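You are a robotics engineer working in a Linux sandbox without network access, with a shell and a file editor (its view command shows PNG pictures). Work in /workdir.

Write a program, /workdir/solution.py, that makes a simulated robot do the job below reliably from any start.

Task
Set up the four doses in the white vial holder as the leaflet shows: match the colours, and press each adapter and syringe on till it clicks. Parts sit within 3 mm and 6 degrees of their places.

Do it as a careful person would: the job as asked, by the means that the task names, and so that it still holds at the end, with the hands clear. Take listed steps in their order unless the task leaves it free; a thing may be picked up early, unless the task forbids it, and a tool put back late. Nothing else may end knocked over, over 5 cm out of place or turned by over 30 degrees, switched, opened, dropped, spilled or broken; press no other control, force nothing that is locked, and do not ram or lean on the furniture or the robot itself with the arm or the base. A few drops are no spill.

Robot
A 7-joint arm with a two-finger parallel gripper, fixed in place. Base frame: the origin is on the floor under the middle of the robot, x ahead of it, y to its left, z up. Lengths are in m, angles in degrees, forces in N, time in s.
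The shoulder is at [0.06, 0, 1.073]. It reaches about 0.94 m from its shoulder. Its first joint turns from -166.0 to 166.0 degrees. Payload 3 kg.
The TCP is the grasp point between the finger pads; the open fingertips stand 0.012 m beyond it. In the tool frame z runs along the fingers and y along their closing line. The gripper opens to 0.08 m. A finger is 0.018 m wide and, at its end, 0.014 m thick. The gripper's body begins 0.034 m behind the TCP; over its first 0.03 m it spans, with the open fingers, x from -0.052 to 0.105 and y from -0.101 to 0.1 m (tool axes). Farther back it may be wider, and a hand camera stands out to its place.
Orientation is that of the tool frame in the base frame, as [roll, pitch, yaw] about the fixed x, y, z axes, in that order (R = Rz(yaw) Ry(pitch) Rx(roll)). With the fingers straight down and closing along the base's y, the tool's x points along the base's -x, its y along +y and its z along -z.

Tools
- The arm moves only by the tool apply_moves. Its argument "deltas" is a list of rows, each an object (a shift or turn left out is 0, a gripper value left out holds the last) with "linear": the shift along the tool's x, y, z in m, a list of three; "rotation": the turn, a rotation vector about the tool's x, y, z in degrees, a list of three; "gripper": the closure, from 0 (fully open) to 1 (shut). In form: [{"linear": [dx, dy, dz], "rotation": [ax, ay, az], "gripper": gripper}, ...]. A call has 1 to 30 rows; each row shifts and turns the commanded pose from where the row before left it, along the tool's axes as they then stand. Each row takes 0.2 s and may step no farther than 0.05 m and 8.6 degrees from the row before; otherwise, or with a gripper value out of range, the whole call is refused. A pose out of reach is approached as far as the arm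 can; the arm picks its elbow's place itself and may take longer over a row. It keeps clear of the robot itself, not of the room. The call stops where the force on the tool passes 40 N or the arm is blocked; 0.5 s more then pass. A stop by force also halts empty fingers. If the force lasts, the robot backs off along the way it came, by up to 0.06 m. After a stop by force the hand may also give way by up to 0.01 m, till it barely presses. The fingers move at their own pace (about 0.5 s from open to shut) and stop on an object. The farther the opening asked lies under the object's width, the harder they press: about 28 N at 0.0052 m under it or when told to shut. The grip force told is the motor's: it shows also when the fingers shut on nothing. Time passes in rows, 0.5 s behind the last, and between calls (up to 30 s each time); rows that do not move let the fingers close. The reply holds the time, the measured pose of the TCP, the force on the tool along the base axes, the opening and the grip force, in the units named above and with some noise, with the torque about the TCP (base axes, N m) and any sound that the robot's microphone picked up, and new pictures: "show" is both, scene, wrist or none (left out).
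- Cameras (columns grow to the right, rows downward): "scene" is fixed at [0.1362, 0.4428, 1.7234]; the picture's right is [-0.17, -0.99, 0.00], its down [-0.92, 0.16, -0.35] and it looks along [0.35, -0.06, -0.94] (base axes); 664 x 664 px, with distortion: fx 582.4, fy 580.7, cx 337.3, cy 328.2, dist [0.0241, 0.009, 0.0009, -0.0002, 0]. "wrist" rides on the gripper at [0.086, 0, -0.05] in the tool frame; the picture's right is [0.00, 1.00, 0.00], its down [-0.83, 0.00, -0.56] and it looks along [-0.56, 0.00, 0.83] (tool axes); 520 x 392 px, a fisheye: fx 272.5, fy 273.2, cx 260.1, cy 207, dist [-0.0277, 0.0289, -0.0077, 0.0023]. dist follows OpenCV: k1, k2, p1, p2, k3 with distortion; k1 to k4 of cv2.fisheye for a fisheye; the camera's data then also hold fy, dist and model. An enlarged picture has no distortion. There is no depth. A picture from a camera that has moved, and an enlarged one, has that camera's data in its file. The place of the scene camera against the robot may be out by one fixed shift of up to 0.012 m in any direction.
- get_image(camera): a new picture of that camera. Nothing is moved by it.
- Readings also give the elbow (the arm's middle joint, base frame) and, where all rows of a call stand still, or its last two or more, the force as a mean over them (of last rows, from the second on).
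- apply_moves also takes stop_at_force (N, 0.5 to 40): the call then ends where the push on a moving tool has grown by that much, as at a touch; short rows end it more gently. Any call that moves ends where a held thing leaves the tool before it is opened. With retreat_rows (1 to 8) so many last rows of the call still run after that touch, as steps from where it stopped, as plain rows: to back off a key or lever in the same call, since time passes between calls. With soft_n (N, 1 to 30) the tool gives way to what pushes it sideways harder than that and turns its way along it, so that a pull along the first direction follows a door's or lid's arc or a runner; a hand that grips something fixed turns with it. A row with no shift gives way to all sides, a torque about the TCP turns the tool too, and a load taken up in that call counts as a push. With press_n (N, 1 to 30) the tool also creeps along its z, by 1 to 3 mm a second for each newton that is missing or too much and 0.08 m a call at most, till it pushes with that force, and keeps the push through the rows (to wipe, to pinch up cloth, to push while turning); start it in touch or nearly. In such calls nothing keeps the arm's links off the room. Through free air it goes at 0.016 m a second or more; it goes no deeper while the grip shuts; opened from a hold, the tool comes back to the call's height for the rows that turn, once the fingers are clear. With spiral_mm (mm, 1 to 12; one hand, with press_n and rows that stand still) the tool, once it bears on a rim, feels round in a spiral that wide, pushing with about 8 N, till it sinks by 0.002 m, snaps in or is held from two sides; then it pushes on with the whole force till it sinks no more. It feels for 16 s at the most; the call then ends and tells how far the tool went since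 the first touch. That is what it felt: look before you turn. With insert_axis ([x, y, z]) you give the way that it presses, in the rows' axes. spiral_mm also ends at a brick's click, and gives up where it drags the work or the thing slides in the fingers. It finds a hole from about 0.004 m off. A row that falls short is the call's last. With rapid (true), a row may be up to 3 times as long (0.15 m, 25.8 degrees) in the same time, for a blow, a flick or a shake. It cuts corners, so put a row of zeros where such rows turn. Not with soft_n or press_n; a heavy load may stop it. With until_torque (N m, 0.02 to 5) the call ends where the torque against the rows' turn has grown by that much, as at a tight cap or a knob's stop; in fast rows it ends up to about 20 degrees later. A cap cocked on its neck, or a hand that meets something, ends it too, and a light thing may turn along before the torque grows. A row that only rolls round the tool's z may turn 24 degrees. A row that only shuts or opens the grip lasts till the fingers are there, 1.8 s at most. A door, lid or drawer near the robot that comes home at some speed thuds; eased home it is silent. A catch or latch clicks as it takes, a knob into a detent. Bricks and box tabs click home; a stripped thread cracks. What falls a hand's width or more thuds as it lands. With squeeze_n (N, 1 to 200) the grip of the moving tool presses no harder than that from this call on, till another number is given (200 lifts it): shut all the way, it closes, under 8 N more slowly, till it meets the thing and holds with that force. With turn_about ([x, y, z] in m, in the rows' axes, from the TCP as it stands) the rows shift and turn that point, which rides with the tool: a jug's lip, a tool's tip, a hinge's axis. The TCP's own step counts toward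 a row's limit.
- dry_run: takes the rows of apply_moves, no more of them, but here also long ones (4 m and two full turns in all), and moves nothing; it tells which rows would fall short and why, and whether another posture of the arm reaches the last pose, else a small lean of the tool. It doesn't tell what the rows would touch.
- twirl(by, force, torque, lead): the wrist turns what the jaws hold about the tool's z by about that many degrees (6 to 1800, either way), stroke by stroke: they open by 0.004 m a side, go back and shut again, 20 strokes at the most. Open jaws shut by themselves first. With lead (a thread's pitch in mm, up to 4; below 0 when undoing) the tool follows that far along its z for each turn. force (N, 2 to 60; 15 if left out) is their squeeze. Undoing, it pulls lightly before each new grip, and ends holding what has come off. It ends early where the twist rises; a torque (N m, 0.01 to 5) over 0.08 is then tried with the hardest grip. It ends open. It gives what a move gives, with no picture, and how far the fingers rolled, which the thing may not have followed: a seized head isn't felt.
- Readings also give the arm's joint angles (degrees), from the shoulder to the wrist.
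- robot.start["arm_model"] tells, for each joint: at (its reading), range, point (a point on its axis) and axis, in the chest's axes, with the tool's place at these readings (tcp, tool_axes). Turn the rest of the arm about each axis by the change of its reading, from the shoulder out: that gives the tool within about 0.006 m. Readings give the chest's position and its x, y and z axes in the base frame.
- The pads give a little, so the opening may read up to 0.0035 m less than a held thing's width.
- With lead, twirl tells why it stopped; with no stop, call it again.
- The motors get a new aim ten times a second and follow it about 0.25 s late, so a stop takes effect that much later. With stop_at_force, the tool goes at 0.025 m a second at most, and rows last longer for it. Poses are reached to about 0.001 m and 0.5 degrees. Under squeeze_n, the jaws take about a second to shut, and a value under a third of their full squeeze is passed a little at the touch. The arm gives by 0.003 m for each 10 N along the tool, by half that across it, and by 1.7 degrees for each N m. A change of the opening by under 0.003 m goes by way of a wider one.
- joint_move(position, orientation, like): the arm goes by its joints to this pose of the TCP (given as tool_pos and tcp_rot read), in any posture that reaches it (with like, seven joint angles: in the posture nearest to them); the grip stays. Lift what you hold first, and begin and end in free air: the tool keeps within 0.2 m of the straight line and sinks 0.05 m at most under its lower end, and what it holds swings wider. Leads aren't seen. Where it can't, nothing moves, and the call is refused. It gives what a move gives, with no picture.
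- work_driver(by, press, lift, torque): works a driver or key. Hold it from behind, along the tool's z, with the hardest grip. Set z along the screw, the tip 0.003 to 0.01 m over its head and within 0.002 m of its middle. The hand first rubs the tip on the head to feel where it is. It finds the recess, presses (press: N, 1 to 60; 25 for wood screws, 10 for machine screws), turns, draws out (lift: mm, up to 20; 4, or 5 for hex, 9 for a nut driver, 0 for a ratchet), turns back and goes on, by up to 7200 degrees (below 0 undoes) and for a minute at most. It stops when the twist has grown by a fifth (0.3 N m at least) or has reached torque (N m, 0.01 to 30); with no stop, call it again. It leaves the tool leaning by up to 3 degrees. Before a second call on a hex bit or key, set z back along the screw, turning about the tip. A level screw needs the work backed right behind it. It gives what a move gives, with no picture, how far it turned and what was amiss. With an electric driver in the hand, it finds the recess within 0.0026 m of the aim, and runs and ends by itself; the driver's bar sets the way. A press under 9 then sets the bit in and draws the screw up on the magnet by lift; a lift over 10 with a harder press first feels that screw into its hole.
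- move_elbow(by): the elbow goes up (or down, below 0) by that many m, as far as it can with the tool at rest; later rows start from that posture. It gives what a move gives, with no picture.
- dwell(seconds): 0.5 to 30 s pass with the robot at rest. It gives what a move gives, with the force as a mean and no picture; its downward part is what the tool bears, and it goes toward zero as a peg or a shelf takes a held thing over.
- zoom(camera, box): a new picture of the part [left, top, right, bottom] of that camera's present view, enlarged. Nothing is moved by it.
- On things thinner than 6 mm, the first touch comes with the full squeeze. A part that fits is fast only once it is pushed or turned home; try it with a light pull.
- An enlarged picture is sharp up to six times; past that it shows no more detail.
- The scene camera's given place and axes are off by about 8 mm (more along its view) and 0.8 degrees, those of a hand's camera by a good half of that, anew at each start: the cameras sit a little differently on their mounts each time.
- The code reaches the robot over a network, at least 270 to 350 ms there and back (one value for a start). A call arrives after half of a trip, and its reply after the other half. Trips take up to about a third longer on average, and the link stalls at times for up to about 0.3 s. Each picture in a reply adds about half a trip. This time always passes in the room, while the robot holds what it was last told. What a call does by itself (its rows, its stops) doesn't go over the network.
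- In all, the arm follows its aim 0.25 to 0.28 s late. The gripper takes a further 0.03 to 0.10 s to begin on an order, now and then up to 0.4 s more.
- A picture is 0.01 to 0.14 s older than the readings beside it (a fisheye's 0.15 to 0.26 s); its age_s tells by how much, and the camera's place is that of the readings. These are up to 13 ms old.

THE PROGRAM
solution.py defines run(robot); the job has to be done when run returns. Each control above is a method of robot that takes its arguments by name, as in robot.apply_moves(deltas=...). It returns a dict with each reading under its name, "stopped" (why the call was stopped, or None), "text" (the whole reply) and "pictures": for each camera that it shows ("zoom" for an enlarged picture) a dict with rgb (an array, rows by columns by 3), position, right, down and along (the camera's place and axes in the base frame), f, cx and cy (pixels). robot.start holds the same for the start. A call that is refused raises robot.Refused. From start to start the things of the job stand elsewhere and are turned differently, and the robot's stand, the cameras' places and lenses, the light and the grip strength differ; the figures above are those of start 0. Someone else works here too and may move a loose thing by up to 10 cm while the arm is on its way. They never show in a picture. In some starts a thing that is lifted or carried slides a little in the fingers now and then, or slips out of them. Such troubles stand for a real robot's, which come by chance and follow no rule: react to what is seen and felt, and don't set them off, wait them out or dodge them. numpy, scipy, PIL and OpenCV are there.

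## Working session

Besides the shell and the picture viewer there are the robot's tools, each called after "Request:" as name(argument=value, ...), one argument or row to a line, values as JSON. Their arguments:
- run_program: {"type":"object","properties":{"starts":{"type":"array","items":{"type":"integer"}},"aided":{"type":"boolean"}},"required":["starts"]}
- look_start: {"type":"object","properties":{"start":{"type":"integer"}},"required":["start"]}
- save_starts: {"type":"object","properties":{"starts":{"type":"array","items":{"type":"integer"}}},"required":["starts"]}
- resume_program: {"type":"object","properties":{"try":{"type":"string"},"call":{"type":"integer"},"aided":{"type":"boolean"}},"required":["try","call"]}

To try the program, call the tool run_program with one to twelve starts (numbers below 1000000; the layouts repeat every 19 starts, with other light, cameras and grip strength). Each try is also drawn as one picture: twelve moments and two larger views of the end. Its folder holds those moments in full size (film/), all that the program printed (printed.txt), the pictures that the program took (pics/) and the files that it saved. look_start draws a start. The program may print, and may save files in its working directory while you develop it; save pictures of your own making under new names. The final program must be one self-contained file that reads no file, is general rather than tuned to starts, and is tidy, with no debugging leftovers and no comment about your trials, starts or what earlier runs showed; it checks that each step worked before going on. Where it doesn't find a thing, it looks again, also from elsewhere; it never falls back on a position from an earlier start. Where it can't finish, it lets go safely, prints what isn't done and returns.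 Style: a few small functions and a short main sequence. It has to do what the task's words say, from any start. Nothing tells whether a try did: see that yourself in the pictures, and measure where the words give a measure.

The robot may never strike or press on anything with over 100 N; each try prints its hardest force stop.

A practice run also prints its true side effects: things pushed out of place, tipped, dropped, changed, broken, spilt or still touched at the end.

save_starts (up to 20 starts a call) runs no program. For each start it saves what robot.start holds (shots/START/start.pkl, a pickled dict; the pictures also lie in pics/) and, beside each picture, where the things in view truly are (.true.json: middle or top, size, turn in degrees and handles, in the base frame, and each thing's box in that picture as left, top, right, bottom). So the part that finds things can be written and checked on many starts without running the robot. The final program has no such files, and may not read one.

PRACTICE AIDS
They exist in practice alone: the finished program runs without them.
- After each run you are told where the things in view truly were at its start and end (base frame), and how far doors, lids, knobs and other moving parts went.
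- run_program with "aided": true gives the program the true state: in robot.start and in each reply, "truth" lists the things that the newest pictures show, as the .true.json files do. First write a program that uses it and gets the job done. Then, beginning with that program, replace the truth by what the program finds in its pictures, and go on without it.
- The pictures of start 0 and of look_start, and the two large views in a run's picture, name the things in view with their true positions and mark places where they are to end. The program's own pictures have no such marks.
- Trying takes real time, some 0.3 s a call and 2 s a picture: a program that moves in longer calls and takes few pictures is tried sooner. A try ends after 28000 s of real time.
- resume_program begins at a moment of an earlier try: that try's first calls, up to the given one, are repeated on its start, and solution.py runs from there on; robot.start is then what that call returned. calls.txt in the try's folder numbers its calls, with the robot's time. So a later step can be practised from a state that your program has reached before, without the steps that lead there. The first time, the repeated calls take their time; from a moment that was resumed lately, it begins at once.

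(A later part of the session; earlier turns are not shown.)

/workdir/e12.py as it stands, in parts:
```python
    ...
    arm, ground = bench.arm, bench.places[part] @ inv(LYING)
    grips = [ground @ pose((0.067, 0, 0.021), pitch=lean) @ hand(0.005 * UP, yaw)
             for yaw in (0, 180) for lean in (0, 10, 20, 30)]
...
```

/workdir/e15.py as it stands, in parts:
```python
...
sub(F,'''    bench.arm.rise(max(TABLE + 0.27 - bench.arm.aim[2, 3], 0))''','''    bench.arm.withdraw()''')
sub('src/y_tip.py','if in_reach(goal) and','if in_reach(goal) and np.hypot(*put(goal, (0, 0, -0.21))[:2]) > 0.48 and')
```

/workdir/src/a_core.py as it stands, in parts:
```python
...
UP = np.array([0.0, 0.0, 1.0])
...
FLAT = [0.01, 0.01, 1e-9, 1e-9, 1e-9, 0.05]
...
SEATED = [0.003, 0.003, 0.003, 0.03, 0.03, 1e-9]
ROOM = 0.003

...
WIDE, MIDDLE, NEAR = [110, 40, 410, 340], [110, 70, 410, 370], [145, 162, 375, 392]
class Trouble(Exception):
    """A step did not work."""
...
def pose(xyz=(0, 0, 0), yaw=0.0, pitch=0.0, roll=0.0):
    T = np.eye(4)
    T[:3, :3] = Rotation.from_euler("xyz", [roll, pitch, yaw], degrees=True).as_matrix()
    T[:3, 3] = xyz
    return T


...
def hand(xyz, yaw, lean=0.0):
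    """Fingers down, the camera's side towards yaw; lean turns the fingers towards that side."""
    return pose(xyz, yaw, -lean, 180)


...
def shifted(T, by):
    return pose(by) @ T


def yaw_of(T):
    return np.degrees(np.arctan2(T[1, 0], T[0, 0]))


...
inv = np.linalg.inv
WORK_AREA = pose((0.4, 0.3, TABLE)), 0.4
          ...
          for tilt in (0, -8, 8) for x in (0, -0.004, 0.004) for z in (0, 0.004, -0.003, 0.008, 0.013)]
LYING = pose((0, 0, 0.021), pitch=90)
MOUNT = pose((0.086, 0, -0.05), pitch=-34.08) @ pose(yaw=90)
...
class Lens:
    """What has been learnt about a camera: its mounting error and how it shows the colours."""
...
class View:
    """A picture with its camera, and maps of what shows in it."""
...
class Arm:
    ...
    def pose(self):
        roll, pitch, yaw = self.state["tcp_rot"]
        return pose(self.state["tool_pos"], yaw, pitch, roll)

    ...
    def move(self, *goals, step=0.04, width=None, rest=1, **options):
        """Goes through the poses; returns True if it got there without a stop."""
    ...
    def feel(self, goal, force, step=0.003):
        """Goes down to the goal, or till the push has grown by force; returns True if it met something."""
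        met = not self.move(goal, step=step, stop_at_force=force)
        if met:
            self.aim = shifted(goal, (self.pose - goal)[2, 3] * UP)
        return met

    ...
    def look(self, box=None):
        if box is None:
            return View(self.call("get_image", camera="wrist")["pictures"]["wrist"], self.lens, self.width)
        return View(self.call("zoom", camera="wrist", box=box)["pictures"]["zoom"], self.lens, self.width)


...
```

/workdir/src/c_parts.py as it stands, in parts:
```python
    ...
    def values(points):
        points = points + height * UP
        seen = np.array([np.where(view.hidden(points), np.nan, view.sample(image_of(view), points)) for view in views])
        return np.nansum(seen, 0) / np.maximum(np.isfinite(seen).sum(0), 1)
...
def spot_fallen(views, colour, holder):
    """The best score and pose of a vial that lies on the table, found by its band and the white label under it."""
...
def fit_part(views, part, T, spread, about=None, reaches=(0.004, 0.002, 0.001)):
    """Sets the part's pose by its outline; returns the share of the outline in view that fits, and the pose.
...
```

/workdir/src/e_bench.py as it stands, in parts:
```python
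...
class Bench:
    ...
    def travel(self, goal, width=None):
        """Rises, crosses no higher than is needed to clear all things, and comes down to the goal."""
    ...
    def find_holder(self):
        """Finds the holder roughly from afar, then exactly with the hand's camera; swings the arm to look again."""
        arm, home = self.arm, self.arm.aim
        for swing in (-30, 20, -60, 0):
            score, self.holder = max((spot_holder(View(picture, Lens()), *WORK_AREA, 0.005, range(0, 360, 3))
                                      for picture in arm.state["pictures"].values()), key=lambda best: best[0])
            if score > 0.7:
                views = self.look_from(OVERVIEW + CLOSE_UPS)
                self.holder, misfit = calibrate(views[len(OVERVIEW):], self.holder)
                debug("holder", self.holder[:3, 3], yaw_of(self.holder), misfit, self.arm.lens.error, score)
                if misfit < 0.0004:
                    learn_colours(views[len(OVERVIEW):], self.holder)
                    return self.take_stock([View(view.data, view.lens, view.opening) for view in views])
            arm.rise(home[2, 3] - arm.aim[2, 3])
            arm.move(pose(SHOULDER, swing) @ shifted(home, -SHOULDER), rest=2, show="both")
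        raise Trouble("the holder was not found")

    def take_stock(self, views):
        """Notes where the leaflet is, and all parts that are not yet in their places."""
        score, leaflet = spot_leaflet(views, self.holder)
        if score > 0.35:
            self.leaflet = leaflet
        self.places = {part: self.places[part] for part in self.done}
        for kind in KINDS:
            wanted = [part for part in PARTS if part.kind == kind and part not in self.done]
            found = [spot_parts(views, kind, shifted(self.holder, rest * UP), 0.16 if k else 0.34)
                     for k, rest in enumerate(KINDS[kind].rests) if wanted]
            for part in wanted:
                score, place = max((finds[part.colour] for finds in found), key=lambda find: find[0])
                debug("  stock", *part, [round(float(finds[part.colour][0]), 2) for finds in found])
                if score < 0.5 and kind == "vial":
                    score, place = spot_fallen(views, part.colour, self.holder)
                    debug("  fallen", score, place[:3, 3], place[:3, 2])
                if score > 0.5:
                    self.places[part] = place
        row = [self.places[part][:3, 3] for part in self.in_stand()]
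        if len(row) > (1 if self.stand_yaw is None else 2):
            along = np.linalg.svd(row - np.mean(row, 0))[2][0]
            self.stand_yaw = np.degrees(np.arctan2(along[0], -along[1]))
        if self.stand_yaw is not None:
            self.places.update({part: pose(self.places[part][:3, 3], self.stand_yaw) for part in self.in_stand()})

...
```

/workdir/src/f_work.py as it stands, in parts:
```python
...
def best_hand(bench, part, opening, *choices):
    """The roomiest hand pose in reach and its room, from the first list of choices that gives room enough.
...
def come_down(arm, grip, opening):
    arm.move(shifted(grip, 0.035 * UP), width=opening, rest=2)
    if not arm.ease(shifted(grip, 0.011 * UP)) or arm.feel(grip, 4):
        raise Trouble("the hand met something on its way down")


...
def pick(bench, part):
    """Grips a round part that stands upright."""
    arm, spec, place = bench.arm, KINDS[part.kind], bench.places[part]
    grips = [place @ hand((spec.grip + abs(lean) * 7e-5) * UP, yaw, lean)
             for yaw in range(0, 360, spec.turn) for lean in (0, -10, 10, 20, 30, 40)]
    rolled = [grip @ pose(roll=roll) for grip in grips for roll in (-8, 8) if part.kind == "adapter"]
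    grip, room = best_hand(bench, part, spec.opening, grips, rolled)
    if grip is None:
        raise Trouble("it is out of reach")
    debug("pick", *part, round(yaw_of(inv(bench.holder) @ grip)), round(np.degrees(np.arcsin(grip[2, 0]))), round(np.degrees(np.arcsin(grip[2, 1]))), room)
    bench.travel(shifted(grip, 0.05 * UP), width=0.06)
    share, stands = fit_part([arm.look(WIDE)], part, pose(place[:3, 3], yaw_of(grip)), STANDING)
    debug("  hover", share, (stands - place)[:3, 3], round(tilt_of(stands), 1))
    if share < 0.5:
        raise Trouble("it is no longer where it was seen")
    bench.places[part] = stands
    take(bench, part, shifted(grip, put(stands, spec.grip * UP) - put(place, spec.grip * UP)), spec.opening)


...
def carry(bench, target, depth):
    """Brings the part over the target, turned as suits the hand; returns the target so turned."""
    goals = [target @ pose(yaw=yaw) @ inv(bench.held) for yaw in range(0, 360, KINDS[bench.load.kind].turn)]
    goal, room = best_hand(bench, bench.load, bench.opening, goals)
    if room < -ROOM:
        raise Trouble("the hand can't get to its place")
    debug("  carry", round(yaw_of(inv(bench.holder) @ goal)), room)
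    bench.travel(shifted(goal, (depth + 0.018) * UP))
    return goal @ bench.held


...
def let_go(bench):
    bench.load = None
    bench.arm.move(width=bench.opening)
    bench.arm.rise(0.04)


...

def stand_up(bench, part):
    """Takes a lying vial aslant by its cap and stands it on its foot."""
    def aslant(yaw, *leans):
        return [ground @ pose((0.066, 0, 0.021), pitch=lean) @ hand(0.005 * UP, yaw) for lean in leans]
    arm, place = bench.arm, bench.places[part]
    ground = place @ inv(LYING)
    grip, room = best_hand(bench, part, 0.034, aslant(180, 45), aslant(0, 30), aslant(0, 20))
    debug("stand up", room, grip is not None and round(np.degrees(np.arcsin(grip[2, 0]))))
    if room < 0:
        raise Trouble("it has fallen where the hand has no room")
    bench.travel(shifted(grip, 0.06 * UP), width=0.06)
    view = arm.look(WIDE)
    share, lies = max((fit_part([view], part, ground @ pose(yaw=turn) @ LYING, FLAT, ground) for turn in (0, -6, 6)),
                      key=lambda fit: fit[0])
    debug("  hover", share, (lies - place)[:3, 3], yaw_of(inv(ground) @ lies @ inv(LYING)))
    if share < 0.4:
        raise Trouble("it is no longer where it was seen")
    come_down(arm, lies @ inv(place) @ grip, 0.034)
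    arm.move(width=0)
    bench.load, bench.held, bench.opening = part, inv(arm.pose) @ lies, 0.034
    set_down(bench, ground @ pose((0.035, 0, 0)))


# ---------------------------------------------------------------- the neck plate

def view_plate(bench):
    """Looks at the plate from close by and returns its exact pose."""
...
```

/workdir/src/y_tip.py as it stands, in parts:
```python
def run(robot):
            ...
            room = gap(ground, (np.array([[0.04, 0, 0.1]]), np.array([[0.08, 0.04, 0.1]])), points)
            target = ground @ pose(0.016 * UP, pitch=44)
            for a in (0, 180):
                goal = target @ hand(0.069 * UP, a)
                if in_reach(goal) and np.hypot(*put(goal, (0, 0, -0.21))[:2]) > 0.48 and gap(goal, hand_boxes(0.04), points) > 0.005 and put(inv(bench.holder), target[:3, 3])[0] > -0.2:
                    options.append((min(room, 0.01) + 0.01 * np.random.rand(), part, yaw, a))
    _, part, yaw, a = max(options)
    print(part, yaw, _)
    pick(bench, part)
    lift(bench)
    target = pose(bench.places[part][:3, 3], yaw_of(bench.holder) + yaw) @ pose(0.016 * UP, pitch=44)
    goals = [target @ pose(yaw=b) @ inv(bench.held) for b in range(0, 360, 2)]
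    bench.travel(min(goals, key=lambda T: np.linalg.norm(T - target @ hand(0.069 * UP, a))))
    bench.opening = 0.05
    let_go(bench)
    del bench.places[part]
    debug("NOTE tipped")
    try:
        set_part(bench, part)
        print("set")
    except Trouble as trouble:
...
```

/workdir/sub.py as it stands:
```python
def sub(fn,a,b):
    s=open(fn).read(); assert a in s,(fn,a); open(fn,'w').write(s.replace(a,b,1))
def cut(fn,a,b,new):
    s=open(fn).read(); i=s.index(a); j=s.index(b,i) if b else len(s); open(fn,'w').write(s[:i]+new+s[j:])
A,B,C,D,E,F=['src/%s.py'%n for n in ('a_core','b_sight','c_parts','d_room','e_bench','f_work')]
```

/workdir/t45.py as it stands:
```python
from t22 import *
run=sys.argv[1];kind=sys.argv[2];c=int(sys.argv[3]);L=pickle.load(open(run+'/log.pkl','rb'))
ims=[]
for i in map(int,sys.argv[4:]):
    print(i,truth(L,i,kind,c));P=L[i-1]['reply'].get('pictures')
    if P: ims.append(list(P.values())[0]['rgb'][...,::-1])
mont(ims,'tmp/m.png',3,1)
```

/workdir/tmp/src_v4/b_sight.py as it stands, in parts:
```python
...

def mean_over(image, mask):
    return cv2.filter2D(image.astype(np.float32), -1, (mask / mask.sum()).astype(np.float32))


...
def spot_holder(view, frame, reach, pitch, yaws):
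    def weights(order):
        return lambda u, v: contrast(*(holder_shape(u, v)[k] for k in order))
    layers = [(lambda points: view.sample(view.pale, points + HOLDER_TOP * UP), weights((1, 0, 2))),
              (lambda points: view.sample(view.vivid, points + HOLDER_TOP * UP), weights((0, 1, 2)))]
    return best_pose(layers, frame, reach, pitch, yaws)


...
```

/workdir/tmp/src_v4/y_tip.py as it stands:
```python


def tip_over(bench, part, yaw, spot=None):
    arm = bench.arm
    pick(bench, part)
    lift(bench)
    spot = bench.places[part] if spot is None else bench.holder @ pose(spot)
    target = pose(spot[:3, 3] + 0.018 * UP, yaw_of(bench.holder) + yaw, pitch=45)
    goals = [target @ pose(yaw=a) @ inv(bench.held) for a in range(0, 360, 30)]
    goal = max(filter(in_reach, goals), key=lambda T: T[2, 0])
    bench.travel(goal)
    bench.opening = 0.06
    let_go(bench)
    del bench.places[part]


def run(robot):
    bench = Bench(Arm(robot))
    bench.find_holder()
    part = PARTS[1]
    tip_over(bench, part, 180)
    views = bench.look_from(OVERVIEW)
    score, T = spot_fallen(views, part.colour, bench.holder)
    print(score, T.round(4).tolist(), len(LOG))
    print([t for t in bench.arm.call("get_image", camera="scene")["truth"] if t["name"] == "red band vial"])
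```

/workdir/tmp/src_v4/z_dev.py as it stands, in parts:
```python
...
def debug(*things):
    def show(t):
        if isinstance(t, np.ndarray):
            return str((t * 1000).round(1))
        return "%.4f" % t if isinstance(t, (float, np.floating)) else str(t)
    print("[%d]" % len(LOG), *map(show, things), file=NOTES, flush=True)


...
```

```bash
cd /workdir; cat > e16.py <<'EOF'
from sub import *
sub(E,'''                score, place = max((finds[part.colour] for finds in found), key=lambda find: find[0])
''','''                score, place = best_of(finds[part.colour] for finds in found)
''')
sub(E,'''                if score < 0.5 and kind == "vial":
                    score, place = spot_fallen(views, part.colour, self.holder)
''','''                if score < 0.7 and kind == "vial":
                    score, place = best_of([(score, place), spot_fallen(views, part.colour, self.holder)])
''')
sub(E,'''            score, self.holder = max((spot_holder(View(picture, Lens()), *WORK_AREA, 0.005, range(0, 360, 3))
                                      for picture in arm.state["pictures"].values()), key=lambda best: best[0])
''','''            score, self.holder = best_of(spot_holder(View(picture, Lens()), *WORK_AREA, 0.005, range(0, 360, 3))
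                                         for picture in arm.state["pictures"].values())
''')
sub(B,'''def mean_over(''','''def best_of(finds):
    """The pair of a score and a pose that has the best score."""
    return max(finds, key=lambda find: find[0])


def mean_over(''')
sub(F,'''    if grip is None:
        raise Trouble("it is out of reach")
''','''    if room < -CLASH:
        raise Trouble("the hand can't get to it")
''')
sub(F,'if room < -ROOM:','if room < -CLASH:')
sub(A,'ROOM = 0.003','ROOM, CLASH = 0.003, 0.008')
cut(F,'def stand_up(','# ---------------------------------------------------------------- the neck plate','''def stand_up(bench, part):
    """Takes a lying vial aslant by its cap and raises it so far that it settles on its foot."""
    def aslant(*ways):
        return [ground @ CAP @ pose(pitch=lean) @ hand(0.006 * UP, yaw) for yaw, lean in ways]
    arm, place = bench.arm, bench.places[part]
    ground = place @ inv(LYING)
    grip, room = best_hand(bench, part, 0.034, aslant((180, 30), (180, 40), (0, 25)), aslant((180, 20), (0, 10), (0, 0)))
    debug("stand up", room, grip is not None and round(np.degrees(np.arcsin(grip[2, 0]))))
    if room < 0:
        raise Trouble("it has fallen where the hand has no room")
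    bench.travel(shifted(grip, 0.06 * UP), width=0.06)
    view = arm.look(WIDE)
    share, lies = best_of(fit_part([view], part, ground @ pose(yaw=turn) @ LYING, FLAT, ground) for turn in (0, -6, 6))
    debug("  hover", share, (lies - place)[:3, 3], yaw_of(inv(ground) @ lies @ inv(LYING)))
    if share < 0.4:
        raise Trouble("it is no longer where it was seen")
    come_down(arm, lies @ inv(place) @ grip, 0.034)
    arm.move(width=0)
    short_of_upright = lies @ inv(LYING) @ CAP @ pose(pitch=-20) @ inv(CAP) @ LYING
    bench.load, bench.held, bench.opening = part, inv(arm.pose) @ short_of_upright, 0.05
    carry(bench, ground @ pose((0.035, 0, 0)), 0)
    arm.feel(shifted(arm.aim, -0.025 * UP), 3)
    let_go(bench)


''')
sub(A,'LYING = pose((0, 0, 0.021), pitch=90)','LYING, CAP = pose((0, 0, 0.021), pitch=90), pose((0.067, 0, 0.021))')
sub('src/y_tip.py','''    pick(bench, part)
''','''    try:
        pick(bench, part)
    except Trouble:
        return
''')
EOF
python3 e16.py; ./build.sh src/y_tip.py src/z_dev.py; python3 - <<'EOF'
import sys; sys.path.insert(0,'/workdir')
from dev import *
g=np.eye(4); s=g@CAP@pose(pitch=-20)@inv(CAP)@LYING
print(s.round(3))
# real vial pose when the model stands upright at the origin
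print((inv(s)@LYING).round(3))
EOF
```

```text
[[ 0.34  0.    0.94  0.  ]
 [ 0.    1.    0.    0.  ]
 [-0.94  0.    0.34 -0.  ]
 [ 0.    0.    0.    1.  ]]
[[ 0.94  0.    0.34 -0.02]
 [ 0.    1.    0.    0.  ]
 [-0.34  0.    0.94  0.  ]
 [ 0.    0.    0.    1.  ]]
```

```bash
cd /workdir; python3 - <<'EOF'
from sub import *
sub(F,'''    short_of_upright = lies @ inv(LYING) @ CAP @ pose(pitch=-20) @ inv(CAP) @ LYING
    bench.load, bench.held, bench.opening = part, inv(arm.pose) @ short_of_upright, 0.05
''','''    settled = lies @ pose((0.021, 0, 0), pitch=-20) @ pose((-0.021, 0, 0))
    bench.load, bench.held, bench.opening = part, inv(arm.pose) @ settled, 0.05
''')
sub(F,'ground @ CAP @ pose(pitch=lean) @','ground @ pose((0.067, 0, 0.021), pitch=lean) @')
sub(A,'LYING, CAP = pose((0, 0, 0.021), pitch=90), pose((0.067, 0, 0.021))','LYING = pose((0, 0, 0.021), pitch=90)')
sub(F,'return [ground @ pose((0.067, 0, 0.021), pitch=lean) @ hand(0.006 * UP, yaw) for yaw, lean in ways]','return [ground @ pose((0.067, 0, 0.021), pitch=lean) @ hand(0.006 * UP, yaw) for yaw, lean in ways]')
EOF
./build.sh src/y_tip.py src/z_dev.py; python3 - <<'EOF'
import sys; sys.path.insert(0,'/workdir')
from dev import *
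s=LYING @ pose((0.021, 0, 0), pitch=-20) @ pose((-0.021, 0, 0))
np.set_printoptions(precision=4)
print((inv(s)@LYING))
EOF
```

```text
[[ 0.9397  0.      0.342   0.0013]
 [ 0.      1.      0.      0.    ]
 [-0.342   0.      0.9397  0.0072]
 [ 0.      0.      0.      1.    ]]
```

Request:
run_program(
  starts=[3,6,9,12,17],
  aided=true,
)

```text
start 3: the program ran to its end; ended at 382 s after 120 calls; force stops 0; side effects: none; picture: runs/031_start3/film.png
truly, at the start (base frame, m): neck plate middle [0.46, 0.521, 0.746], turned -28.0 degrees; blue band vial middle [0.294, 0.405, 0.775], turned 176.0 degrees; red band vial middle [0.144, 0.425, 0.775], turned -141.0 degrees; green band vial middle [0.221, 0.651, 0.775], turned 131.0 degrees; yellow band vial middle [0.146, 0.584, 0.775], turned 109.0 degrees; blue vial adapter middle [0.215, 0.465, 0.757], turned -80.0 degrees; blue band syringe middle [0.56, 0.322, 0.811], turned -45.0 degrees; red vial adapter middle [0.291, 0.26, 0.757], turned 121.0 degrees; red band syringe middle [0.483, 0.243, 0.811], turned -45.0 degrees; green vial adapter middle [0.303, 0.614, 0.757], turned 120.0 degrees; green band syringe middle [0.522, 0.283, 0.811], turned -45.0 degrees; yellow vial adapter middle [0.173, 0.354, 0.757], turned 31.0 degrees; yellow band syringe middle [0.441, 0.203, 0.811], turned -45.0 degrees; syringe stand middle [0.501, 0.263, 0.76], turned -45.0 degrees
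truly, at the end (base frame, m): neck plate middle [0.46, 0.521, 0.746], turned -28.0 degrees; blue band vial middle [0.294, 0.405, 0.775], turned 176.0 degrees; red band vial middle [0.139, 0.473, 0.761], turned -170.0 degrees; green band vial middle [0.221, 0.651, 0.775], turned 131.0 degrees; yellow band vial middle [0.146, 0.584, 0.775], turned 109.0 degrees; blue vial adapter middle [0.215, 0.465, 0.757], turned -80.0 degrees; blue band syringe middle [0.56, 0.322, 0.811], turned -45.0 degrees; red vial adapter middle [0.291, 0.26, 0.757], turned 121.0 degrees; red band syringe middle [0.483, 0.243, 0.811], turned -45.0 degrees; green vial adapter middle [0.303, 0.614, 0.757], turned 120.0 degrees; green band syringe middle [0.522, 0.283, 0.811], turned -45.0 degrees; yellow vial adapter middle [0.173, 0.354, 0.757], turned 31.0 degrees; yellow band syringe middle [0.441, 0.203, 0.811], turned -45.0 degrees; red tape gun middle [0.062, 0.696, 0.769], turned 55.0 degrees
truly, parts that move: left spill locker door turns from 0 (shut) to 105 (open) degrees: 0 at the start, 0 to 0 on the way, 0 at the end; brown ward carton right bottom flap turns from 90 (shut) to 0 (open) degrees: -0 at the start, -0 to -0 on the way, -0 at the end
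Part(kind='vial', colour=1) 150 0.01413141300278651
Trouble with the vial of dose 2: it was not found standing.
Trouble with the vial of dose 2: it has fallen where the hand has no room.
Trouble with the vial of dose 2: it has fallen where the hand has no room.
Trouble with the vial of dose 2: it has fallen where the hand has no room.
Trouble with the vial of dose 2: it has fallen where the hand has no room.
Trouble with the vial of dose 2: it has fallen where the hand has no room.
the vial of dose 2 could not be set

start 6: the program ran to its end; ended at 398 s after 120 calls; force stops 0; side effects: none; picture: runs/031_start6/film.png
truly, at the start (base frame, m): neck plate middle [0.526, 0.537, 0.746], turned -43.0 degrees; blue band vial middle [0.253, 0.382, 0.775], turned -90.0 degrees; red band vial middle [0.31, 0.741, 0.775], turned 144.0 degrees; green band vial middle [0.214, 0.608, 0.775], turned -141.0 degrees; yellow band vial middle [0.357, 0.284, 0.775], turned -97.0 degrees; blue vial adapter middle [0.221, 0.53, 0.757], turned -73.0 degrees; blue band syringe middle [0.566, 0.381, 0.811], turned -44.0 degrees; red vial adapter middle [0.312, 0.431, 0.757], turned -29.0 degrees; red band syringe middle [0.49, 0.301, 0.811], turned -44.0 degrees; green vial adapter middle [0.143, 0.529, 0.757], turned -87.0 degrees; green band syringe middle [0.529, 0.341, 0.811], turned -44.0 degrees; yellow vial adapter middle [0.183, 0.455, 0.757], turned 109.0 degrees; yellow band syringe middle [0.45, 0.26, 0.811], turned -44.0 degrees; red tape gun middle [0.097, 0.732, 0.769], turned 55.0 degrees
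truly, at the end (base frame, m): neck plate middle [0.526, 0.537, 0.746], turned -43.0 degrees; blue band vial middle [0.253, 0.382, 0.775], turned -90.0 degrees; red band vial middle [0.31, 0.741, 0.775], turned 144.0 degrees; green band vial middle [0.214, 0.608, 0.775], turned -141.0 degrees; yellow band vial middle [0.341, 0.328, 0.761], turned 17.0 degrees; blue vial adapter middle [0.221, 0.53, 0.757], turned -73.0 degrees; blue band syringe middle [0.566, 0.381, 0.811], turned -44.0 degrees; red vial adapter middle [0.312, 0.431, 0.757], turned -29.0 degrees; red band syringe middle [0.49, 0.301, 0.811], turned -44.0 degrees; green vial adapter middle [0.143, 0.529, 0.757], turned -87.0 degrees; green band syringe middle [0.529, 0.341, 0.811], turned -44.0 degrees; yellow vial adapter middle [0.183, 0.455, 0.757], turned 109.0 degrees; yellow band syringe middle [0.45, 0.26, 0.811], turned -44.0 degrees; red tape gun middle [0.097, 0.732, 0.769], turned 55.0 degrees
truly, parts that move: left spill locker door turns from 0 (shut) to 105 (open) degrees: 0 at the start, 0 to 0 on the way, 0 at the end
Part(kind='vial', colour=3) 150 0.008817436140478082
Trouble with the vial of dose 4: it was not found standing.
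Trouble with the vial of dose 4: it has fallen where the hand has no room.
Trouble with the vial of dose 4: it has fallen where the hand has no room.
Trouble with the vial of dose 4: it has fallen where the hand has no room.
Trouble with the vial of dose 4: it has fallen where the hand has no room.
Trouble with the vial of dose 4: it has fallen where the hand has no room.
the vial of dose 4 could not be set

start 9: the program ran to its end; ended at 438 s after 135 calls; force stops 0; side effects: none; picture: runs/031_start9/film.png
truly, at the start (base frame, m): neck plate middle [0.462, 0.482, 0.746], turned -41.0 degrees; blue band vial middle [0.146, 0.517, 0.775], turned 109.0 degrees; red band vial middle [0.141, 0.414, 0.775], turned 81.0 degrees; green band vial middle [0.242, 0.534, 0.775], turned -43.0 degrees; yellow band vial middle [0.225, 0.342, 0.775], turned 54.0 degrees; blue vial adapter middle [0.201, 0.468, 0.757], turned 155.0 degrees; blue band syringe middle [0.591, 0.331, 0.811], turned -41.0 degrees; red vial adapter middle [0.344, 0.335, 0.757], turned 152.0 degrees; red band syringe middle [0.519, 0.247, 0.811], turned -41.0 degrees; green vial adapter middle [0.365, 0.281, 0.757], turned 64.0 degrees; green band syringe middle [0.556, 0.289, 0.811], turned -41.0 degrees; yellow vial adapter middle [0.395, 0.234, 0.757], turned 39.0 degrees; yellow band syringe middle [0.481, 0.204, 0.811], turned -41.0 degrees; syringe stand middle [0.536, 0.267, 0.76], turned -41.0 degrees; dose leaflet middle [0.615, 0.631, 0.873], turned -51.0 degrees; red tape gun middle [0.097, 0.661, 0.769], turned 55.0 degrees
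truly, at the end (base frame, m): neck plate middle [0.462, 0.482, 0.746], turned -41.0 degrees; blue band vial middle [0.146, 0.517, 0.775], turned 109.0 degrees; red band vial middle [0.141, 0.414, 0.775], turned 81.0 degrees; green band vial middle [0.222, 0.579, 0.761], turned 37.0 degrees; yellow band vial middle [0.225, 0.342, 0.775], turned 54.0 degrees; blue vial adapter middle [0.201, 0.468, 0.757], turned 155.0 degrees; blue band syringe middle [0.591, 0.331, 0.811], turned -41.0 degrees; red vial adapter middle [0.344, 0.335, 0.757], turned 152.0 degrees; red band syringe middle [0.519, 0.247, 0.811], turned -41.0 degrees; green vial adapter middle [0.365, 0.281, 0.757], turned 64.0 degrees; green band syringe middle [0.556, 0.289, 0.811], turned -41.0 degrees; yellow vial adapter middle [0.395, 0.234, 0.757], turned 39.0 degrees; yellow band syringe middle [0.481, 0.204, 0.811], turned -41.0 degrees; red tape gun middle [0.096, 0.662, 0.769], turned 55.0 degrees; brown ward carton right top flap middle [-0.025, 0.859, 0.744], turned to -0.0 degrees (shut 90.0, open 0.0); brown ward carton right wall middle [-0.087, 0.797, 0.744], turned to 2.0 degrees (shut 90.0, open 0.0)
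truly, parts that move: left spill locker door turns from 0 (shut) to 105 (open) degrees: 0 at the start, 0 to 0 on the way, 0 at the end; brown ward carton right wall turns from 90 (shut) to 0 (open) degrees: 2 at the start, 2 to 2 on the way, 2 at the end; brown ward carton right bottom flap turns from 90 (shut) to 0 (open) degrees: -0 at the start, -0 to -0 on the way, -0 at the end; brown ward carton right top flap turns from 90 (shut) to 0 (open) degrees: -0 at the start, -0 to -0 on the way, -0 at the end
Part(kind='vial', colour=2) 180 0.019501780843019685
Trouble with the vial of dose 3: it was not found standing.
Trouble with the vial of dose 3: it is no longer where it was seen.
Trouble with the vial of dose 3: it is no longer where it was seen.
Trouble with the vial of dose 3: the hand met something on its way down.
Trouble with the vial of dose 3: it is no longer where it was seen.
Trouble with the vial of dose 3: it is no longer where it was seen.
the vial of dose 3 could not be set

start 12: the program ran to its end; ended at 392 s after 120 calls; force stops 0; side effects: none; picture: runs/031_start12/film.png
truly, at the start (base frame, m): neck plate middle [0.461, 0.671, 0.746], turned -58.0 degrees; blue band vial middle [0.224, 0.765, 0.775], turned 139.0 degrees; red band vial middle [0.353, 0.44, 0.775], turned 21.0 degrees; green band vial middle [0.318, 0.809, 0.775], turned 88.0 degrees; yellow band vial middle [0.131, 0.699, 0.775], turned 134.0 degrees; blue vial adapter middle [0.168, 0.603, 0.757], turned 38.0 degrees; blue band syringe middle [0.585, 0.502, 0.811], turned -45.0 degrees; red vial adapter middle [0.412, 0.345, 0.757], turned -127.0 degrees; red band syringe middle [0.507, 0.423, 0.811], turned -45.0 degrees; green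 vial adapter middle [0.208, 0.487, 0.757], turned 55.0 degrees; green band syringe middle [0.547, 0.462, 0.811], turned -45.0 degrees; yellow vial adapter middle [0.274, 0.518, 0.757], turned 76.0 degrees; yellow band syringe middle [0.466, 0.382, 0.811], turned -45.0 degrees
truly, at the end (base frame, m): neck plate middle [0.461, 0.671, 0.746], turned -58.0 degrees; blue band vial middle [0.224, 0.765, 0.775], turned 139.0 degrees; red band vial middle [0.309, 0.464, 0.761], turned 69.0 degrees; green band vial middle [0.318, 0.809, 0.775], turned 88.0 degrees; yellow band vial middle [0.131, 0.699, 0.775], turned 134.0 degrees; blue vial adapter middle [0.168, 0.603, 0.757], turned 38.0 degrees; blue band syringe middle [0.585, 0.502, 0.811], turned -45.0 degrees; red vial adapter middle [0.412, 0.345, 0.757], turned -127.0 degrees; red band syringe middle [0.507, 0.423, 0.811], turned -45.0 degrees; green vial adapter middle [0.208, 0.487, 0.757], turned 55.0 degrees; green band syringe middle [0.547, 0.462, 0.811], turned -45.0 degrees; yellow vial adapter middle [0.274, 0.518, 0.757], turned 76.0 degrees; yellow band syringe middle [0.466, 0.382, 0.811], turned -45.0 degrees; red tape gun middle [0.062, 0.838, 0.769], turned 55.0 degrees
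truly, parts that move: left spill locker door turns from 0 (shut) to 105 (open) degrees: 0 at the start, 0 to 0 on the way, 0 at the end
Part(kind='vial', colour=1) 210 0.008747564150247304
Trouble with the vial of dose 2: it was not found standing.
Trouble with the vial of dose 2: it has fallen where the hand has no room.
Trouble with the vial of dose 2: it has fallen where the hand has no room.
Trouble with the vial of dose 2: it has fallen where the hand has no room.
Trouble with the vial of dose 2: it has fallen where the hand has no room.
Trouble with the vial of dose 2: it has fallen where the hand has no room.
the vial of dose 2 could not be set

start 17: the program ran to its end; ended at 486 s after 164 calls; force stops 0; side effects: none; picture: runs/031_start17/film.png
truly, at the start (base frame, m): neck plate middle [0.427, 0.453, 0.746], turned -43.0 degrees; blue band vial middle [0.243, 0.53, 0.775], turned 133.0 degrees; red band vial middle [0.121, 0.487, 0.775], turned -74.0 degrees; green band vial middle [0.274, 0.6, 0.775], turned -180.0 degrees; yellow band vial middle [0.2, 0.468, 0.775], turned -37.0 degrees; blue vial adapter middle [0.277, 0.315, 0.757], turned 31.0 degrees; blue band syringe middle [0.559, 0.29, 0.811], turned -41.0 degrees; red vial adapter middle [0.293, 0.253, 0.757], turned 180.0 degrees; red band syringe middle [0.488, 0.205, 0.811], turned -41.0 degrees; green vial adapter middle [0.211, 0.279, 0.757], turned -127.0 degrees; green band syringe middle [0.525, 0.247, 0.811], turned -41.0 degrees; yellow vial adapter middle [0.193, 0.391, 0.757], turned 58.0 degrees; yellow band syringe middle [0.45, 0.162, 0.811], turned -41.0 degrees; red tape gun middle [0.062, 0.626, 0.769], turned 55.0 degrees; dose leaflet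 middle [0.499, 0.635, 0.873], turned -53.0 degrees; syringe stand middle [0.505, 0.226, 0.76], turned -40.0 degrees
truly, at the end (base frame, m): neck plate middle [0.427, 0.453, 0.746], turned -43.0 degrees; blue band vial middle [0.285, 0.431, 0.781], turned -100.0 degrees; red band vial middle [0.121, 0.487, 0.775], turned -74.0 degrees; green band vial middle [0.274, 0.6, 0.775], turned -180.0 degrees; yellow band vial middle [0.2, 0.468, 0.775], turned -37.0 degrees; blue vial adapter middle [0.277, 0.315, 0.757], turned 31.0 degrees; blue band syringe middle [0.559, 0.29, 0.811], turned -41.0 degrees; red vial adapter middle [0.293, 0.253, 0.757], turned 180.0 degrees; red band syringe middle [0.488, 0.205, 0.811], turned -41.0 degrees; green vial adapter middle [0.211, 0.279, 0.757], turned -127.0 degrees; green band syringe middle [0.525, 0.247, 0.811], turned -41.0 degrees; yellow vial adapter middle [0.193, 0.391, 0.757], turned 58.0 degrees; yellow band syringe middle [0.45, 0.162, 0.811], turned -41.0 degrees; dose leaflet middle [0.499, 0.635, 0.873], turned -53.0 degrees; syringe stand middle [0.505, 0.226, 0.76], turned -40.0 degrees; red tape gun middle [0.062, 0.626, 0.769], turned 55.0 degrees
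truly, parts that move: left spill locker door turns from 0 (shut) to 105 (open) degrees: 0 at the start, 0 to 0 on the way, 0 at the end; brown ward carton right wall turns from 90 (shut) to 0 (open) degrees: 2 at the start, 2 to 2 on the way, 2 at the end; brown ward carton right top flap turns from 90 (shut) to 0 (open) degrees: -0 at the start, -0 to -0 on the way, -0 at the end
Part(kind='vial', colour=0) 180 0.007940151829938437
Trouble with the vial of dose 1: it was not found standing.
Trouble with the vial of dose 1: it is no longer where it was seen.
Trouble with the vial of dose 1: it is no longer where it was seen.
Trouble with the vial of dose 1: it slipped out.
set
```

```bash
cd /workdir; for s in 3 6 12; do echo == $s; grep "stand up" runs/031_start$s/notes.txt | head -2; done; for s in 9 17; do echo == $s; grep -v "stock" runs/031_start$s/notes.txt | cut -c1-120 | sed -n '/NOTE/,$p' | head -28; done;  python3 t45.py runs/031_start17 vial 0 $(grep hover runs/031_start17/notes.txt | sed -n 2p | sed 's/\[\([0-9]*\)\].*/\1/'); cp tmp/m.png tmp/m1.png;  python3 t45.py runs/031_start9 vial 2 $(grep hover runs/031_start9/notes.txt | sed -n 2p | sed 's/\[\([0-9]*\)\].*/\1/'); python3 -c "
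import cv2,numpy as np
cv2.imwrite('tmp/m.png',np.hstack([cv2.imread('tmp/%s.png'%n)[:,:520] for n in ('m1','m')]))"
```

```text
== 3
[54] stand up -0.0037 20
[70] stand up -0.0035 20
== 6
[54] stand up -0.0072 20
[70] stand up -0.0069 20
== 12
[54] stand up -0.0030 0
[70] stand up -0.0021 0
== 9
[38] NOTE tipped
[38] TROUBLE vial 2 it was not found standing
[54]   fallen 0.7343 [240.4 558.  761. ] [-707.   707.3    0. ]
[54] stand up 0.0168 30
[56]   hover 0.2111 [ 2.9 -0.3  0. ] -0.5619
[56] TROUBLE vial 2 it is no longer where it was seen
[72]   fallen 0.7141 [241.8 559.5 761. ] [-707.   707.3    0. ]
[72] stand up 0.0168 30
[74]   hover 0.1667 [ 2.  -1.2  0. ] 0.5875
[74] TROUBLE vial 2 it is no longer where it was seen
[90]   fallen 0.7418 [241.8 556.6 761. ] [-707.   707.3    0. ]
[90] stand up 0.0148 30
[92]   hover 0.5556 [ 1.  -5.5  0. ] -8.1084
[97] TROUBLE vial 2 the hand met something on its way down
[113]   fallen 0.7059 [240.4 558.  761. ] [-707.   707.3    0. ]
[113] stand up 0.0168 30
[115]   hover 0.1889 [ 2.4 -1.1  0. ] -1.7733
[115] TROUBLE vial 2 it is no longer where it was seen
[131]   fallen 0.7192 [240.4 558.  761. ] [-707.   707.3    0. ]
[131] stand up 0.0168 30
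[133]   hover 0.1778 [ 2.8 -0.1  0. ] -0.1707
[133] TROUBLE vial 2 it is no longer where it was seen
== 17
[38] NOTE tipped
[38] TROUBLE vial 0 it was not found standing
[54]   fallen 0.7158 [239.7 555.2 761. ] [-708.   706.2    0. ]
[54] stand up 0.0260 30
[56]   hover 0.1000 [-3.6 -1.4  0. ] -8.5950
[56] TROUBLE vial 0 it is no longer where it was seen
[72]   fallen 0.6434 [287.3 428.7 740. ] [   0.   -0. 1000.]
[72] pick vial 0 -30 0 0 0.0190
[74]   hover 0.2667 [-1.4 -1.1 -0. ] 0.3000
[74] TROUBLE vial 0 it is no longer where it was seen
[90]   fallen 0.6985 [241.1 553.8 761. ] [-708.   706.2    0. ]
[90] stand up 0.0257 30
[92]   hover 0.5000 [ 0.2 -6.1  0. ] -7.4508
[98]   carry 20 0.0145
[116] pick vial 0 -90 0 0 0.0274
[118]   hover 0.9444 [ 2.2 -1.1  0.3] 0.4000
[125]   held 0.0194 0.9800 [-0.3  0.4 -0.3] tilt -0.4 yaw -0.0 [0. 0. 0.]
[126]   weight [0.26, 0.14, -0.59]
[127]   held 0.0194 0.9900 [-0. -0. -0.] tilt 0.0 yaw -0.0 [0. 0. 0.]
[127]   carry -20 0.0205
[128] STOP stopped in row 7: the held thing left the tool; the commanded pose is now the measured one
[128] TROUBLE vial 0 it slipped out
[144] pick vial 0 -90 0 0 0.0283
[146]   hover 0.9333 [0.5 0.8 0.3] 0.4000
[153]   held 0.0193 0.9800 [-0.2  0.3 -0.2] tilt -0.6 yaw 0.0 [0. 0. 0.]
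[154]   weight [-0.09, -0.19, -0.5]
[155]   held 0.0193 0.9900 [0.  0.1 0. ] tilt 0.0 yaw 0.0 [0. 0. 0.]
[155]   carry -20 0.0207
56 {'name': 'blue band vial', 'centre': [0.221, 0.575, 0.761], 'size': [0.042, 0.042, 0.069], 'yaw': -143.0, 'tilt': 90, 'foot_top_z': [0.731, 0.791]}
56 {'name': 'green band vial', 'centre': [0.222, 0.579, 0.761], 'size': [0.042, 0.042, 0.069], 'yaw': 37.0, 'tilt': 90, 'foot_top_z': [0.731, 0.791]}
```

View /workdir/tmp/m.png

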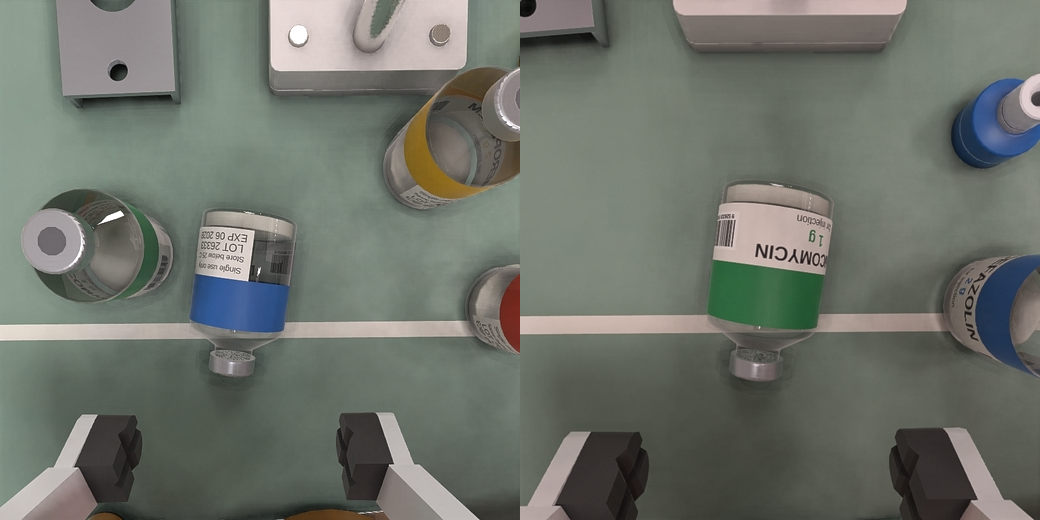

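```bash
cd /workdir; python3 - <<'EOF'
from sub import *
sub(F,'''        return [ground @ pose((0.067, 0, 0.021), pitch=lean) @ hand(0.006 * UP, yaw) for yaw, lean in ways]
''','''        return [ground @ pose((0.067, 0, 0.021), roll=roll) @ pose(pitch=lean) @ hand(0.006 * UP, yaw)
                for yaw, lean in ways for roll in (0, -12, 12)]
''')
sub(F,'''    share, lies = best_of(fit_part([view], part, ground @ pose(yaw=turn) @ LYING, FLAT, ground) for turn in (0, -6, 6))
''','''    share, lies = best_of(fit_part([view], part, ground @ pose((x, -6e-4 * turn, 0), turn) @ LYING, FLAT, ground)
                          for turn in (0, -7, 7) for x in (0, -0.004, 0.004))
''')
sub(F,'''    if room < 0:
        raise Trouble("it has fallen''','''    if room < -ROOM:
        raise Trouble("it has fallen''')
EOF
./build.sh src/y_tip.py src/z_dev.py; cat t22.py; cat dev.py
```

```text
from t15 import *
def over(v,part,T):
    im=v.data['rgb'][...,::-1].copy()
    for _,o in outlines(v,part,T):
        for p in v.project(put(T,o[:,:3])):
            if abs(p).max()<2000: cv2.circle(im,(int(p[0]*16),int(p[1]*16)),20,(255,0,255),-1,cv2.LINE_AA,4)
    return im
if __name__=='__main__':
  L,lens,H=setup('runs/015_start0')
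  for kind,c,calls in (('vial',1,[26,29,32,35]),('adapter',0,[50,53,56,59,62,65]),('adapter',2,[68,71,74,77]),('syringe',3,[86,89,93,96,118])):
    for i in calls:
        v=zoom(L,i,lens);t=truth(L,i,kind,c);part=Part(kind,c)
        T0=pose((*t['centre'][:2],TABLE+KINDS[kind].stands),yaw_of(v.tool))
        t0=time.time()
        s,T=fit_part(v,part,shifted(T0,(0.002,0.002,0)),UPRIGHT);s2,T2=fit_part(v,part,shifted(T0,(0.002,0.002,0)),IN_HAND)
        print(kind,i,round(s,2),T[:3,3]*1000,round(s2,2),(inv(T)@T2)[:3,3]*1000,round(tilt_of(T2),1),round(time.time()-t0,2))
  L,lens,H=setup('runs/012_start15');ims=[]
  for i in (78,83,87,95,99):
    v=zoom(L,i,lens);t=truth(L,i,'plate',0)
    T0=pose(np.array(t['centre'])-0.0065*UP,t['yaw'])
    for d in (0,0.003,-0.003):
        s,T=fit_part(v,PLATE,T0@pose((d,0,0)),FLAT if i<80 else [0.003,0.001,0.003,0.005,0.05,0.02],(0.005,0.003,0.002,0.001))
        print(i,round(s,2),(inv(T0)@T)[:3,3]*1000,round(tilt_of(T),2),round(yaw_of(inv(T0)@T),2),(inv(v.tool)@T)[:3,3]*1000)
    ims.append(over(v,PLATE,T))
  mont(ims,'tmp/m.png',3,1)
import pickle,time,sys,glob
exec(''.join(open(f).read() for f in sorted(glob.glob('/workdir/src/[a-s]_*.py'))))
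np.set_printoptions(suppress=True,precision=2,linewidth=200)
def save(fn,im): cv2.imwrite(fn,np.ascontiguousarray(im[...,::-1]))
from mont import mont
```

Request:
run_program(
  starts=[3,12,17],
  aided=true,
)

```text
start 3: the program ran to its end; ended at 273 s after 100 calls; force stops 0; side effects: none; picture: runs/032_start3/film.png
truly, at the start (base frame, m): neck plate middle [0.46, 0.521, 0.746], turned -28.0 degrees; blue band vial middle [0.294, 0.405, 0.775], turned 176.0 degrees; red band vial middle [0.144, 0.425, 0.775], turned -141.0 degrees; green band vial middle [0.221, 0.651, 0.775], turned 131.0 degrees; yellow band vial middle [0.146, 0.584, 0.775], turned 109.0 degrees; blue vial adapter middle [0.215, 0.465, 0.757], turned -80.0 degrees; blue band syringe middle [0.56, 0.322, 0.811], turned -45.0 degrees; red vial adapter middle [0.291, 0.26, 0.757], turned 121.0 degrees; red band syringe middle [0.483, 0.243, 0.811], turned -45.0 degrees; green vial adapter middle [0.303, 0.614, 0.757], turned 120.0 degrees; green band syringe middle [0.522, 0.283, 0.811], turned -45.0 degrees; yellow vial adapter middle [0.173, 0.354, 0.757], turned 31.0 degrees; yellow band syringe middle [0.441, 0.203, 0.811], turned -45.0 degrees; syringe stand middle [0.501, 0.263, 0.76], turned -45.0 degrees
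truly, at the end (base frame, m): neck plate middle [0.46, 0.521, 0.746], turned -28.0 degrees; blue band vial middle [0.294, 0.405, 0.775], turned 176.0 degrees; red band vial middle [0.329, 0.458, 0.781], turned -168.0 degrees; green band vial middle [0.221, 0.651, 0.775], turned 131.0 degrees; yellow band vial middle [0.146, 0.584, 0.775], turned 109.0 degrees; blue vial adapter middle [0.215, 0.465, 0.757], turned -80.0 degrees; blue band syringe middle [0.56, 0.322, 0.811], turned -45.0 degrees; red vial adapter middle [0.291, 0.26, 0.757], turned 121.0 degrees; red band syringe middle [0.483, 0.243, 0.811], turned -45.0 degrees; green vial adapter middle [0.303, 0.614, 0.757], turned 120.0 degrees; green band syringe middle [0.522, 0.283, 0.811], turned -45.0 degrees; yellow vial adapter middle [0.173, 0.354, 0.757], turned 31.0 degrees; yellow band syringe middle [0.441, 0.203, 0.811], turned -45.0 degrees; syringe stand middle [0.501, 0.263, 0.76], turned -45.0 degrees; dose leaflet middle [0.525, 0.744, 0.873], turned -40.0 degrees; red tape gun middle [0.062, 0.696, 0.769], turned 55.0 degrees
truly, parts that move: left spill locker door turns from 0 (shut) to 105 (open) degrees: 0 at the start, 0 to 0 on the way, 0 at the end; brown ward carton right bottom flap turns from 90 (shut) to 0 (open) degrees: -0 at the start, -0 to -0 on the way, -0 at the end; brown ward carton right wall turns from 90 (shut) to 0 (open) degrees: 2 at the start, 2 to 2 on the way, 2 at the end
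Part(kind='vial', colour=1) 150 0.0177632572109982
Trouble with the vial of dose 2: it was not found standing.
set

start 12: the program ran to its end; ended at 516 s after 164 calls; force stops 0; side effects: none; picture: runs/032_start12/film.png
truly, at the start (base frame, m): neck plate middle [0.461, 0.671, 0.746], turned -58.0 degrees; blue band vial middle [0.224, 0.765, 0.775], turned 139.0 degrees; red band vial middle [0.353, 0.44, 0.775], turned 21.0 degrees; green band vial middle [0.318, 0.809, 0.775], turned 88.0 degrees; yellow band vial middle [0.131, 0.699, 0.775], turned 134.0 degrees; blue vial adapter middle [0.168, 0.603, 0.757], turned 38.0 degrees; blue band syringe middle [0.585, 0.502, 0.811], turned -45.0 degrees; red vial adapter middle [0.412, 0.345, 0.757], turned -127.0 degrees; red band syringe middle [0.507, 0.423, 0.811], turned -45.0 degrees; green vial adapter middle [0.208, 0.487, 0.757], turned 55.0 degrees; green band syringe middle [0.547, 0.462, 0.811], turned -45.0 degrees; yellow vial adapter middle [0.274, 0.518, 0.757], turned 76.0 degrees; yellow band syringe middle [0.466, 0.382, 0.811], turned -45.0 degrees
truly, at the end (base frame, m): neck plate middle [0.461, 0.671, 0.746], turned -58.0 degrees; blue band vial middle [0.224, 0.765, 0.775], turned 139.0 degrees; red band vial middle [0.334, 0.615, 0.782], turned 160.0 degrees; green band vial middle [0.318, 0.809, 0.775], turned 88.0 degrees; yellow band vial middle [0.131, 0.699, 0.775], turned 134.0 degrees; blue vial adapter middle [0.168, 0.603, 0.757], turned 38.0 degrees; blue band syringe middle [0.585, 0.502, 0.811], turned -45.0 degrees; red vial adapter middle [0.412, 0.345, 0.757], turned -127.0 degrees; red band syringe middle [0.507, 0.423, 0.811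], turned -45.0 degrees; green vial adapter middle [0.208, 0.487, 0.757], turned 55.0 degrees; green band syringe middle [0.547, 0.462, 0.811], turned -45.0 degrees; yellow vial adapter middle [0.274, 0.518, 0.757], turned 76.0 degrees; yellow band syringe middle [0.466, 0.382, 0.811], turned -45.0 degrees; red tape gun middle [0.062, 0.838, 0.769], turned 55.0 degrees
truly, parts that move: left spill locker door turns from 0 (shut) to 105 (open) degrees: 0 at the start, 0 to 0 on the way, 0 at the end
Part(kind='vial', colour=1) 210 0.0033036146901158966
Trouble with the vial of dose 2: it was not found standing.
Trouble with the vial of dose 2: it slipped out.
Trouble with the vial of dose 2: it is no longer where it was seen.
Trouble with the vial of dose 2: it is no longer where it was seen.
Trouble with the vial of dose 2: it is no longer where it was seen.
Trouble with the vial of dose 2: it was not found standing.
the vial of dose 2 could not be set

start 17: the program ran to its end; ended at 85 s after 26 calls; force stops 0; side effects: none; picture: runs/032_start17/film.png
truly, at the start (base frame, m): neck plate middle [0.427, 0.453, 0.746], turned -43.0 degrees; blue band vial middle [0.243, 0.53, 0.775], turned 133.0 degrees; red band vial middle [0.121, 0.487, 0.775], turned -74.0 degrees; green band vial middle [0.274, 0.6, 0.775], turned -180.0 degrees; yellow band vial middle [0.2, 0.468, 0.775], turned -37.0 degrees; blue vial adapter middle [0.277, 0.315, 0.757], turned 31.0 degrees; blue band syringe middle [0.559, 0.29, 0.811], turned -41.0 degrees; red vial adapter middle [0.293, 0.253, 0.757], turned 180.0 degrees; red band syringe middle [0.488, 0.205, 0.811], turned -41.0 degrees; green vial adapter middle [0.211, 0.279, 0.757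], turned -127.0 degrees; green band syringe middle [0.525, 0.247, 0.811], turned -41.0 degrees; yellow vial adapter middle [0.193, 0.391, 0.757], turned 58.0 degrees; yellow band syringe middle [0.45, 0.162, 0.811], turned -41.0 degrees; red tape gun middle [0.062, 0.626, 0.769], turned 55.0 degrees; dose leaflet middle [0.499, 0.635, 0.873], turned -53.0 degrees; syringe stand middle [0.505, 0.226, 0.76], turned -40.0 degrees
truly, at the end (base frame, m): neck plate middle [0.427, 0.453, 0.746], turned -43.0 degrees; blue band vial middle [0.219, 0.612, 0.775], turned 137.0 degrees; red band vial middle [0.121, 0.487, 0.775], turned -74.0 degrees; green band vial middle [0.274, 0.6, 0.775], turned -180.0 degrees; yellow band vial middle [0.2, 0.468, 0.775], turned -37.0 degrees; blue vial adapter middle [0.277, 0.315, 0.757], turned 31.0 degrees; blue band syringe middle [0.559, 0.29, 0.811], turned -41.0 degrees; red vial adapter middle [0.293, 0.253, 0.757], turned 180.0 degrees; red band syringe middle [0.488, 0.205, 0.811], turned -41.0 degrees; green vial adapter middle [0.211, 0.279, 0.757], turned -127.0 degrees; green band syringe middle [0.525, 0.247, 0.811], turned -41.0 degrees; yellow vial adapter middle [0.193, 0.391, 0.757], turned 58.0 degrees; yellow band syringe middle [0.45, 0.162, 0.811], turned -41.0 degrees; red tape gun middle [0.062, 0.626, 0.769], turned 55.0 degrees; dose leaflet middle [0.499, 0.635, 0.873], turned -53.0 degrees; syringe stand middle [0.505, 0.226, 0.76], turned -40.0 degrees
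truly, parts that move: left spill locker door turns from 0 (shut) to 105 (open) degrees: 0 at the start, 0 to 0 on the way, 0 at the end
Part(kind='vial', colour=0) 180 0.008108482167652956
```

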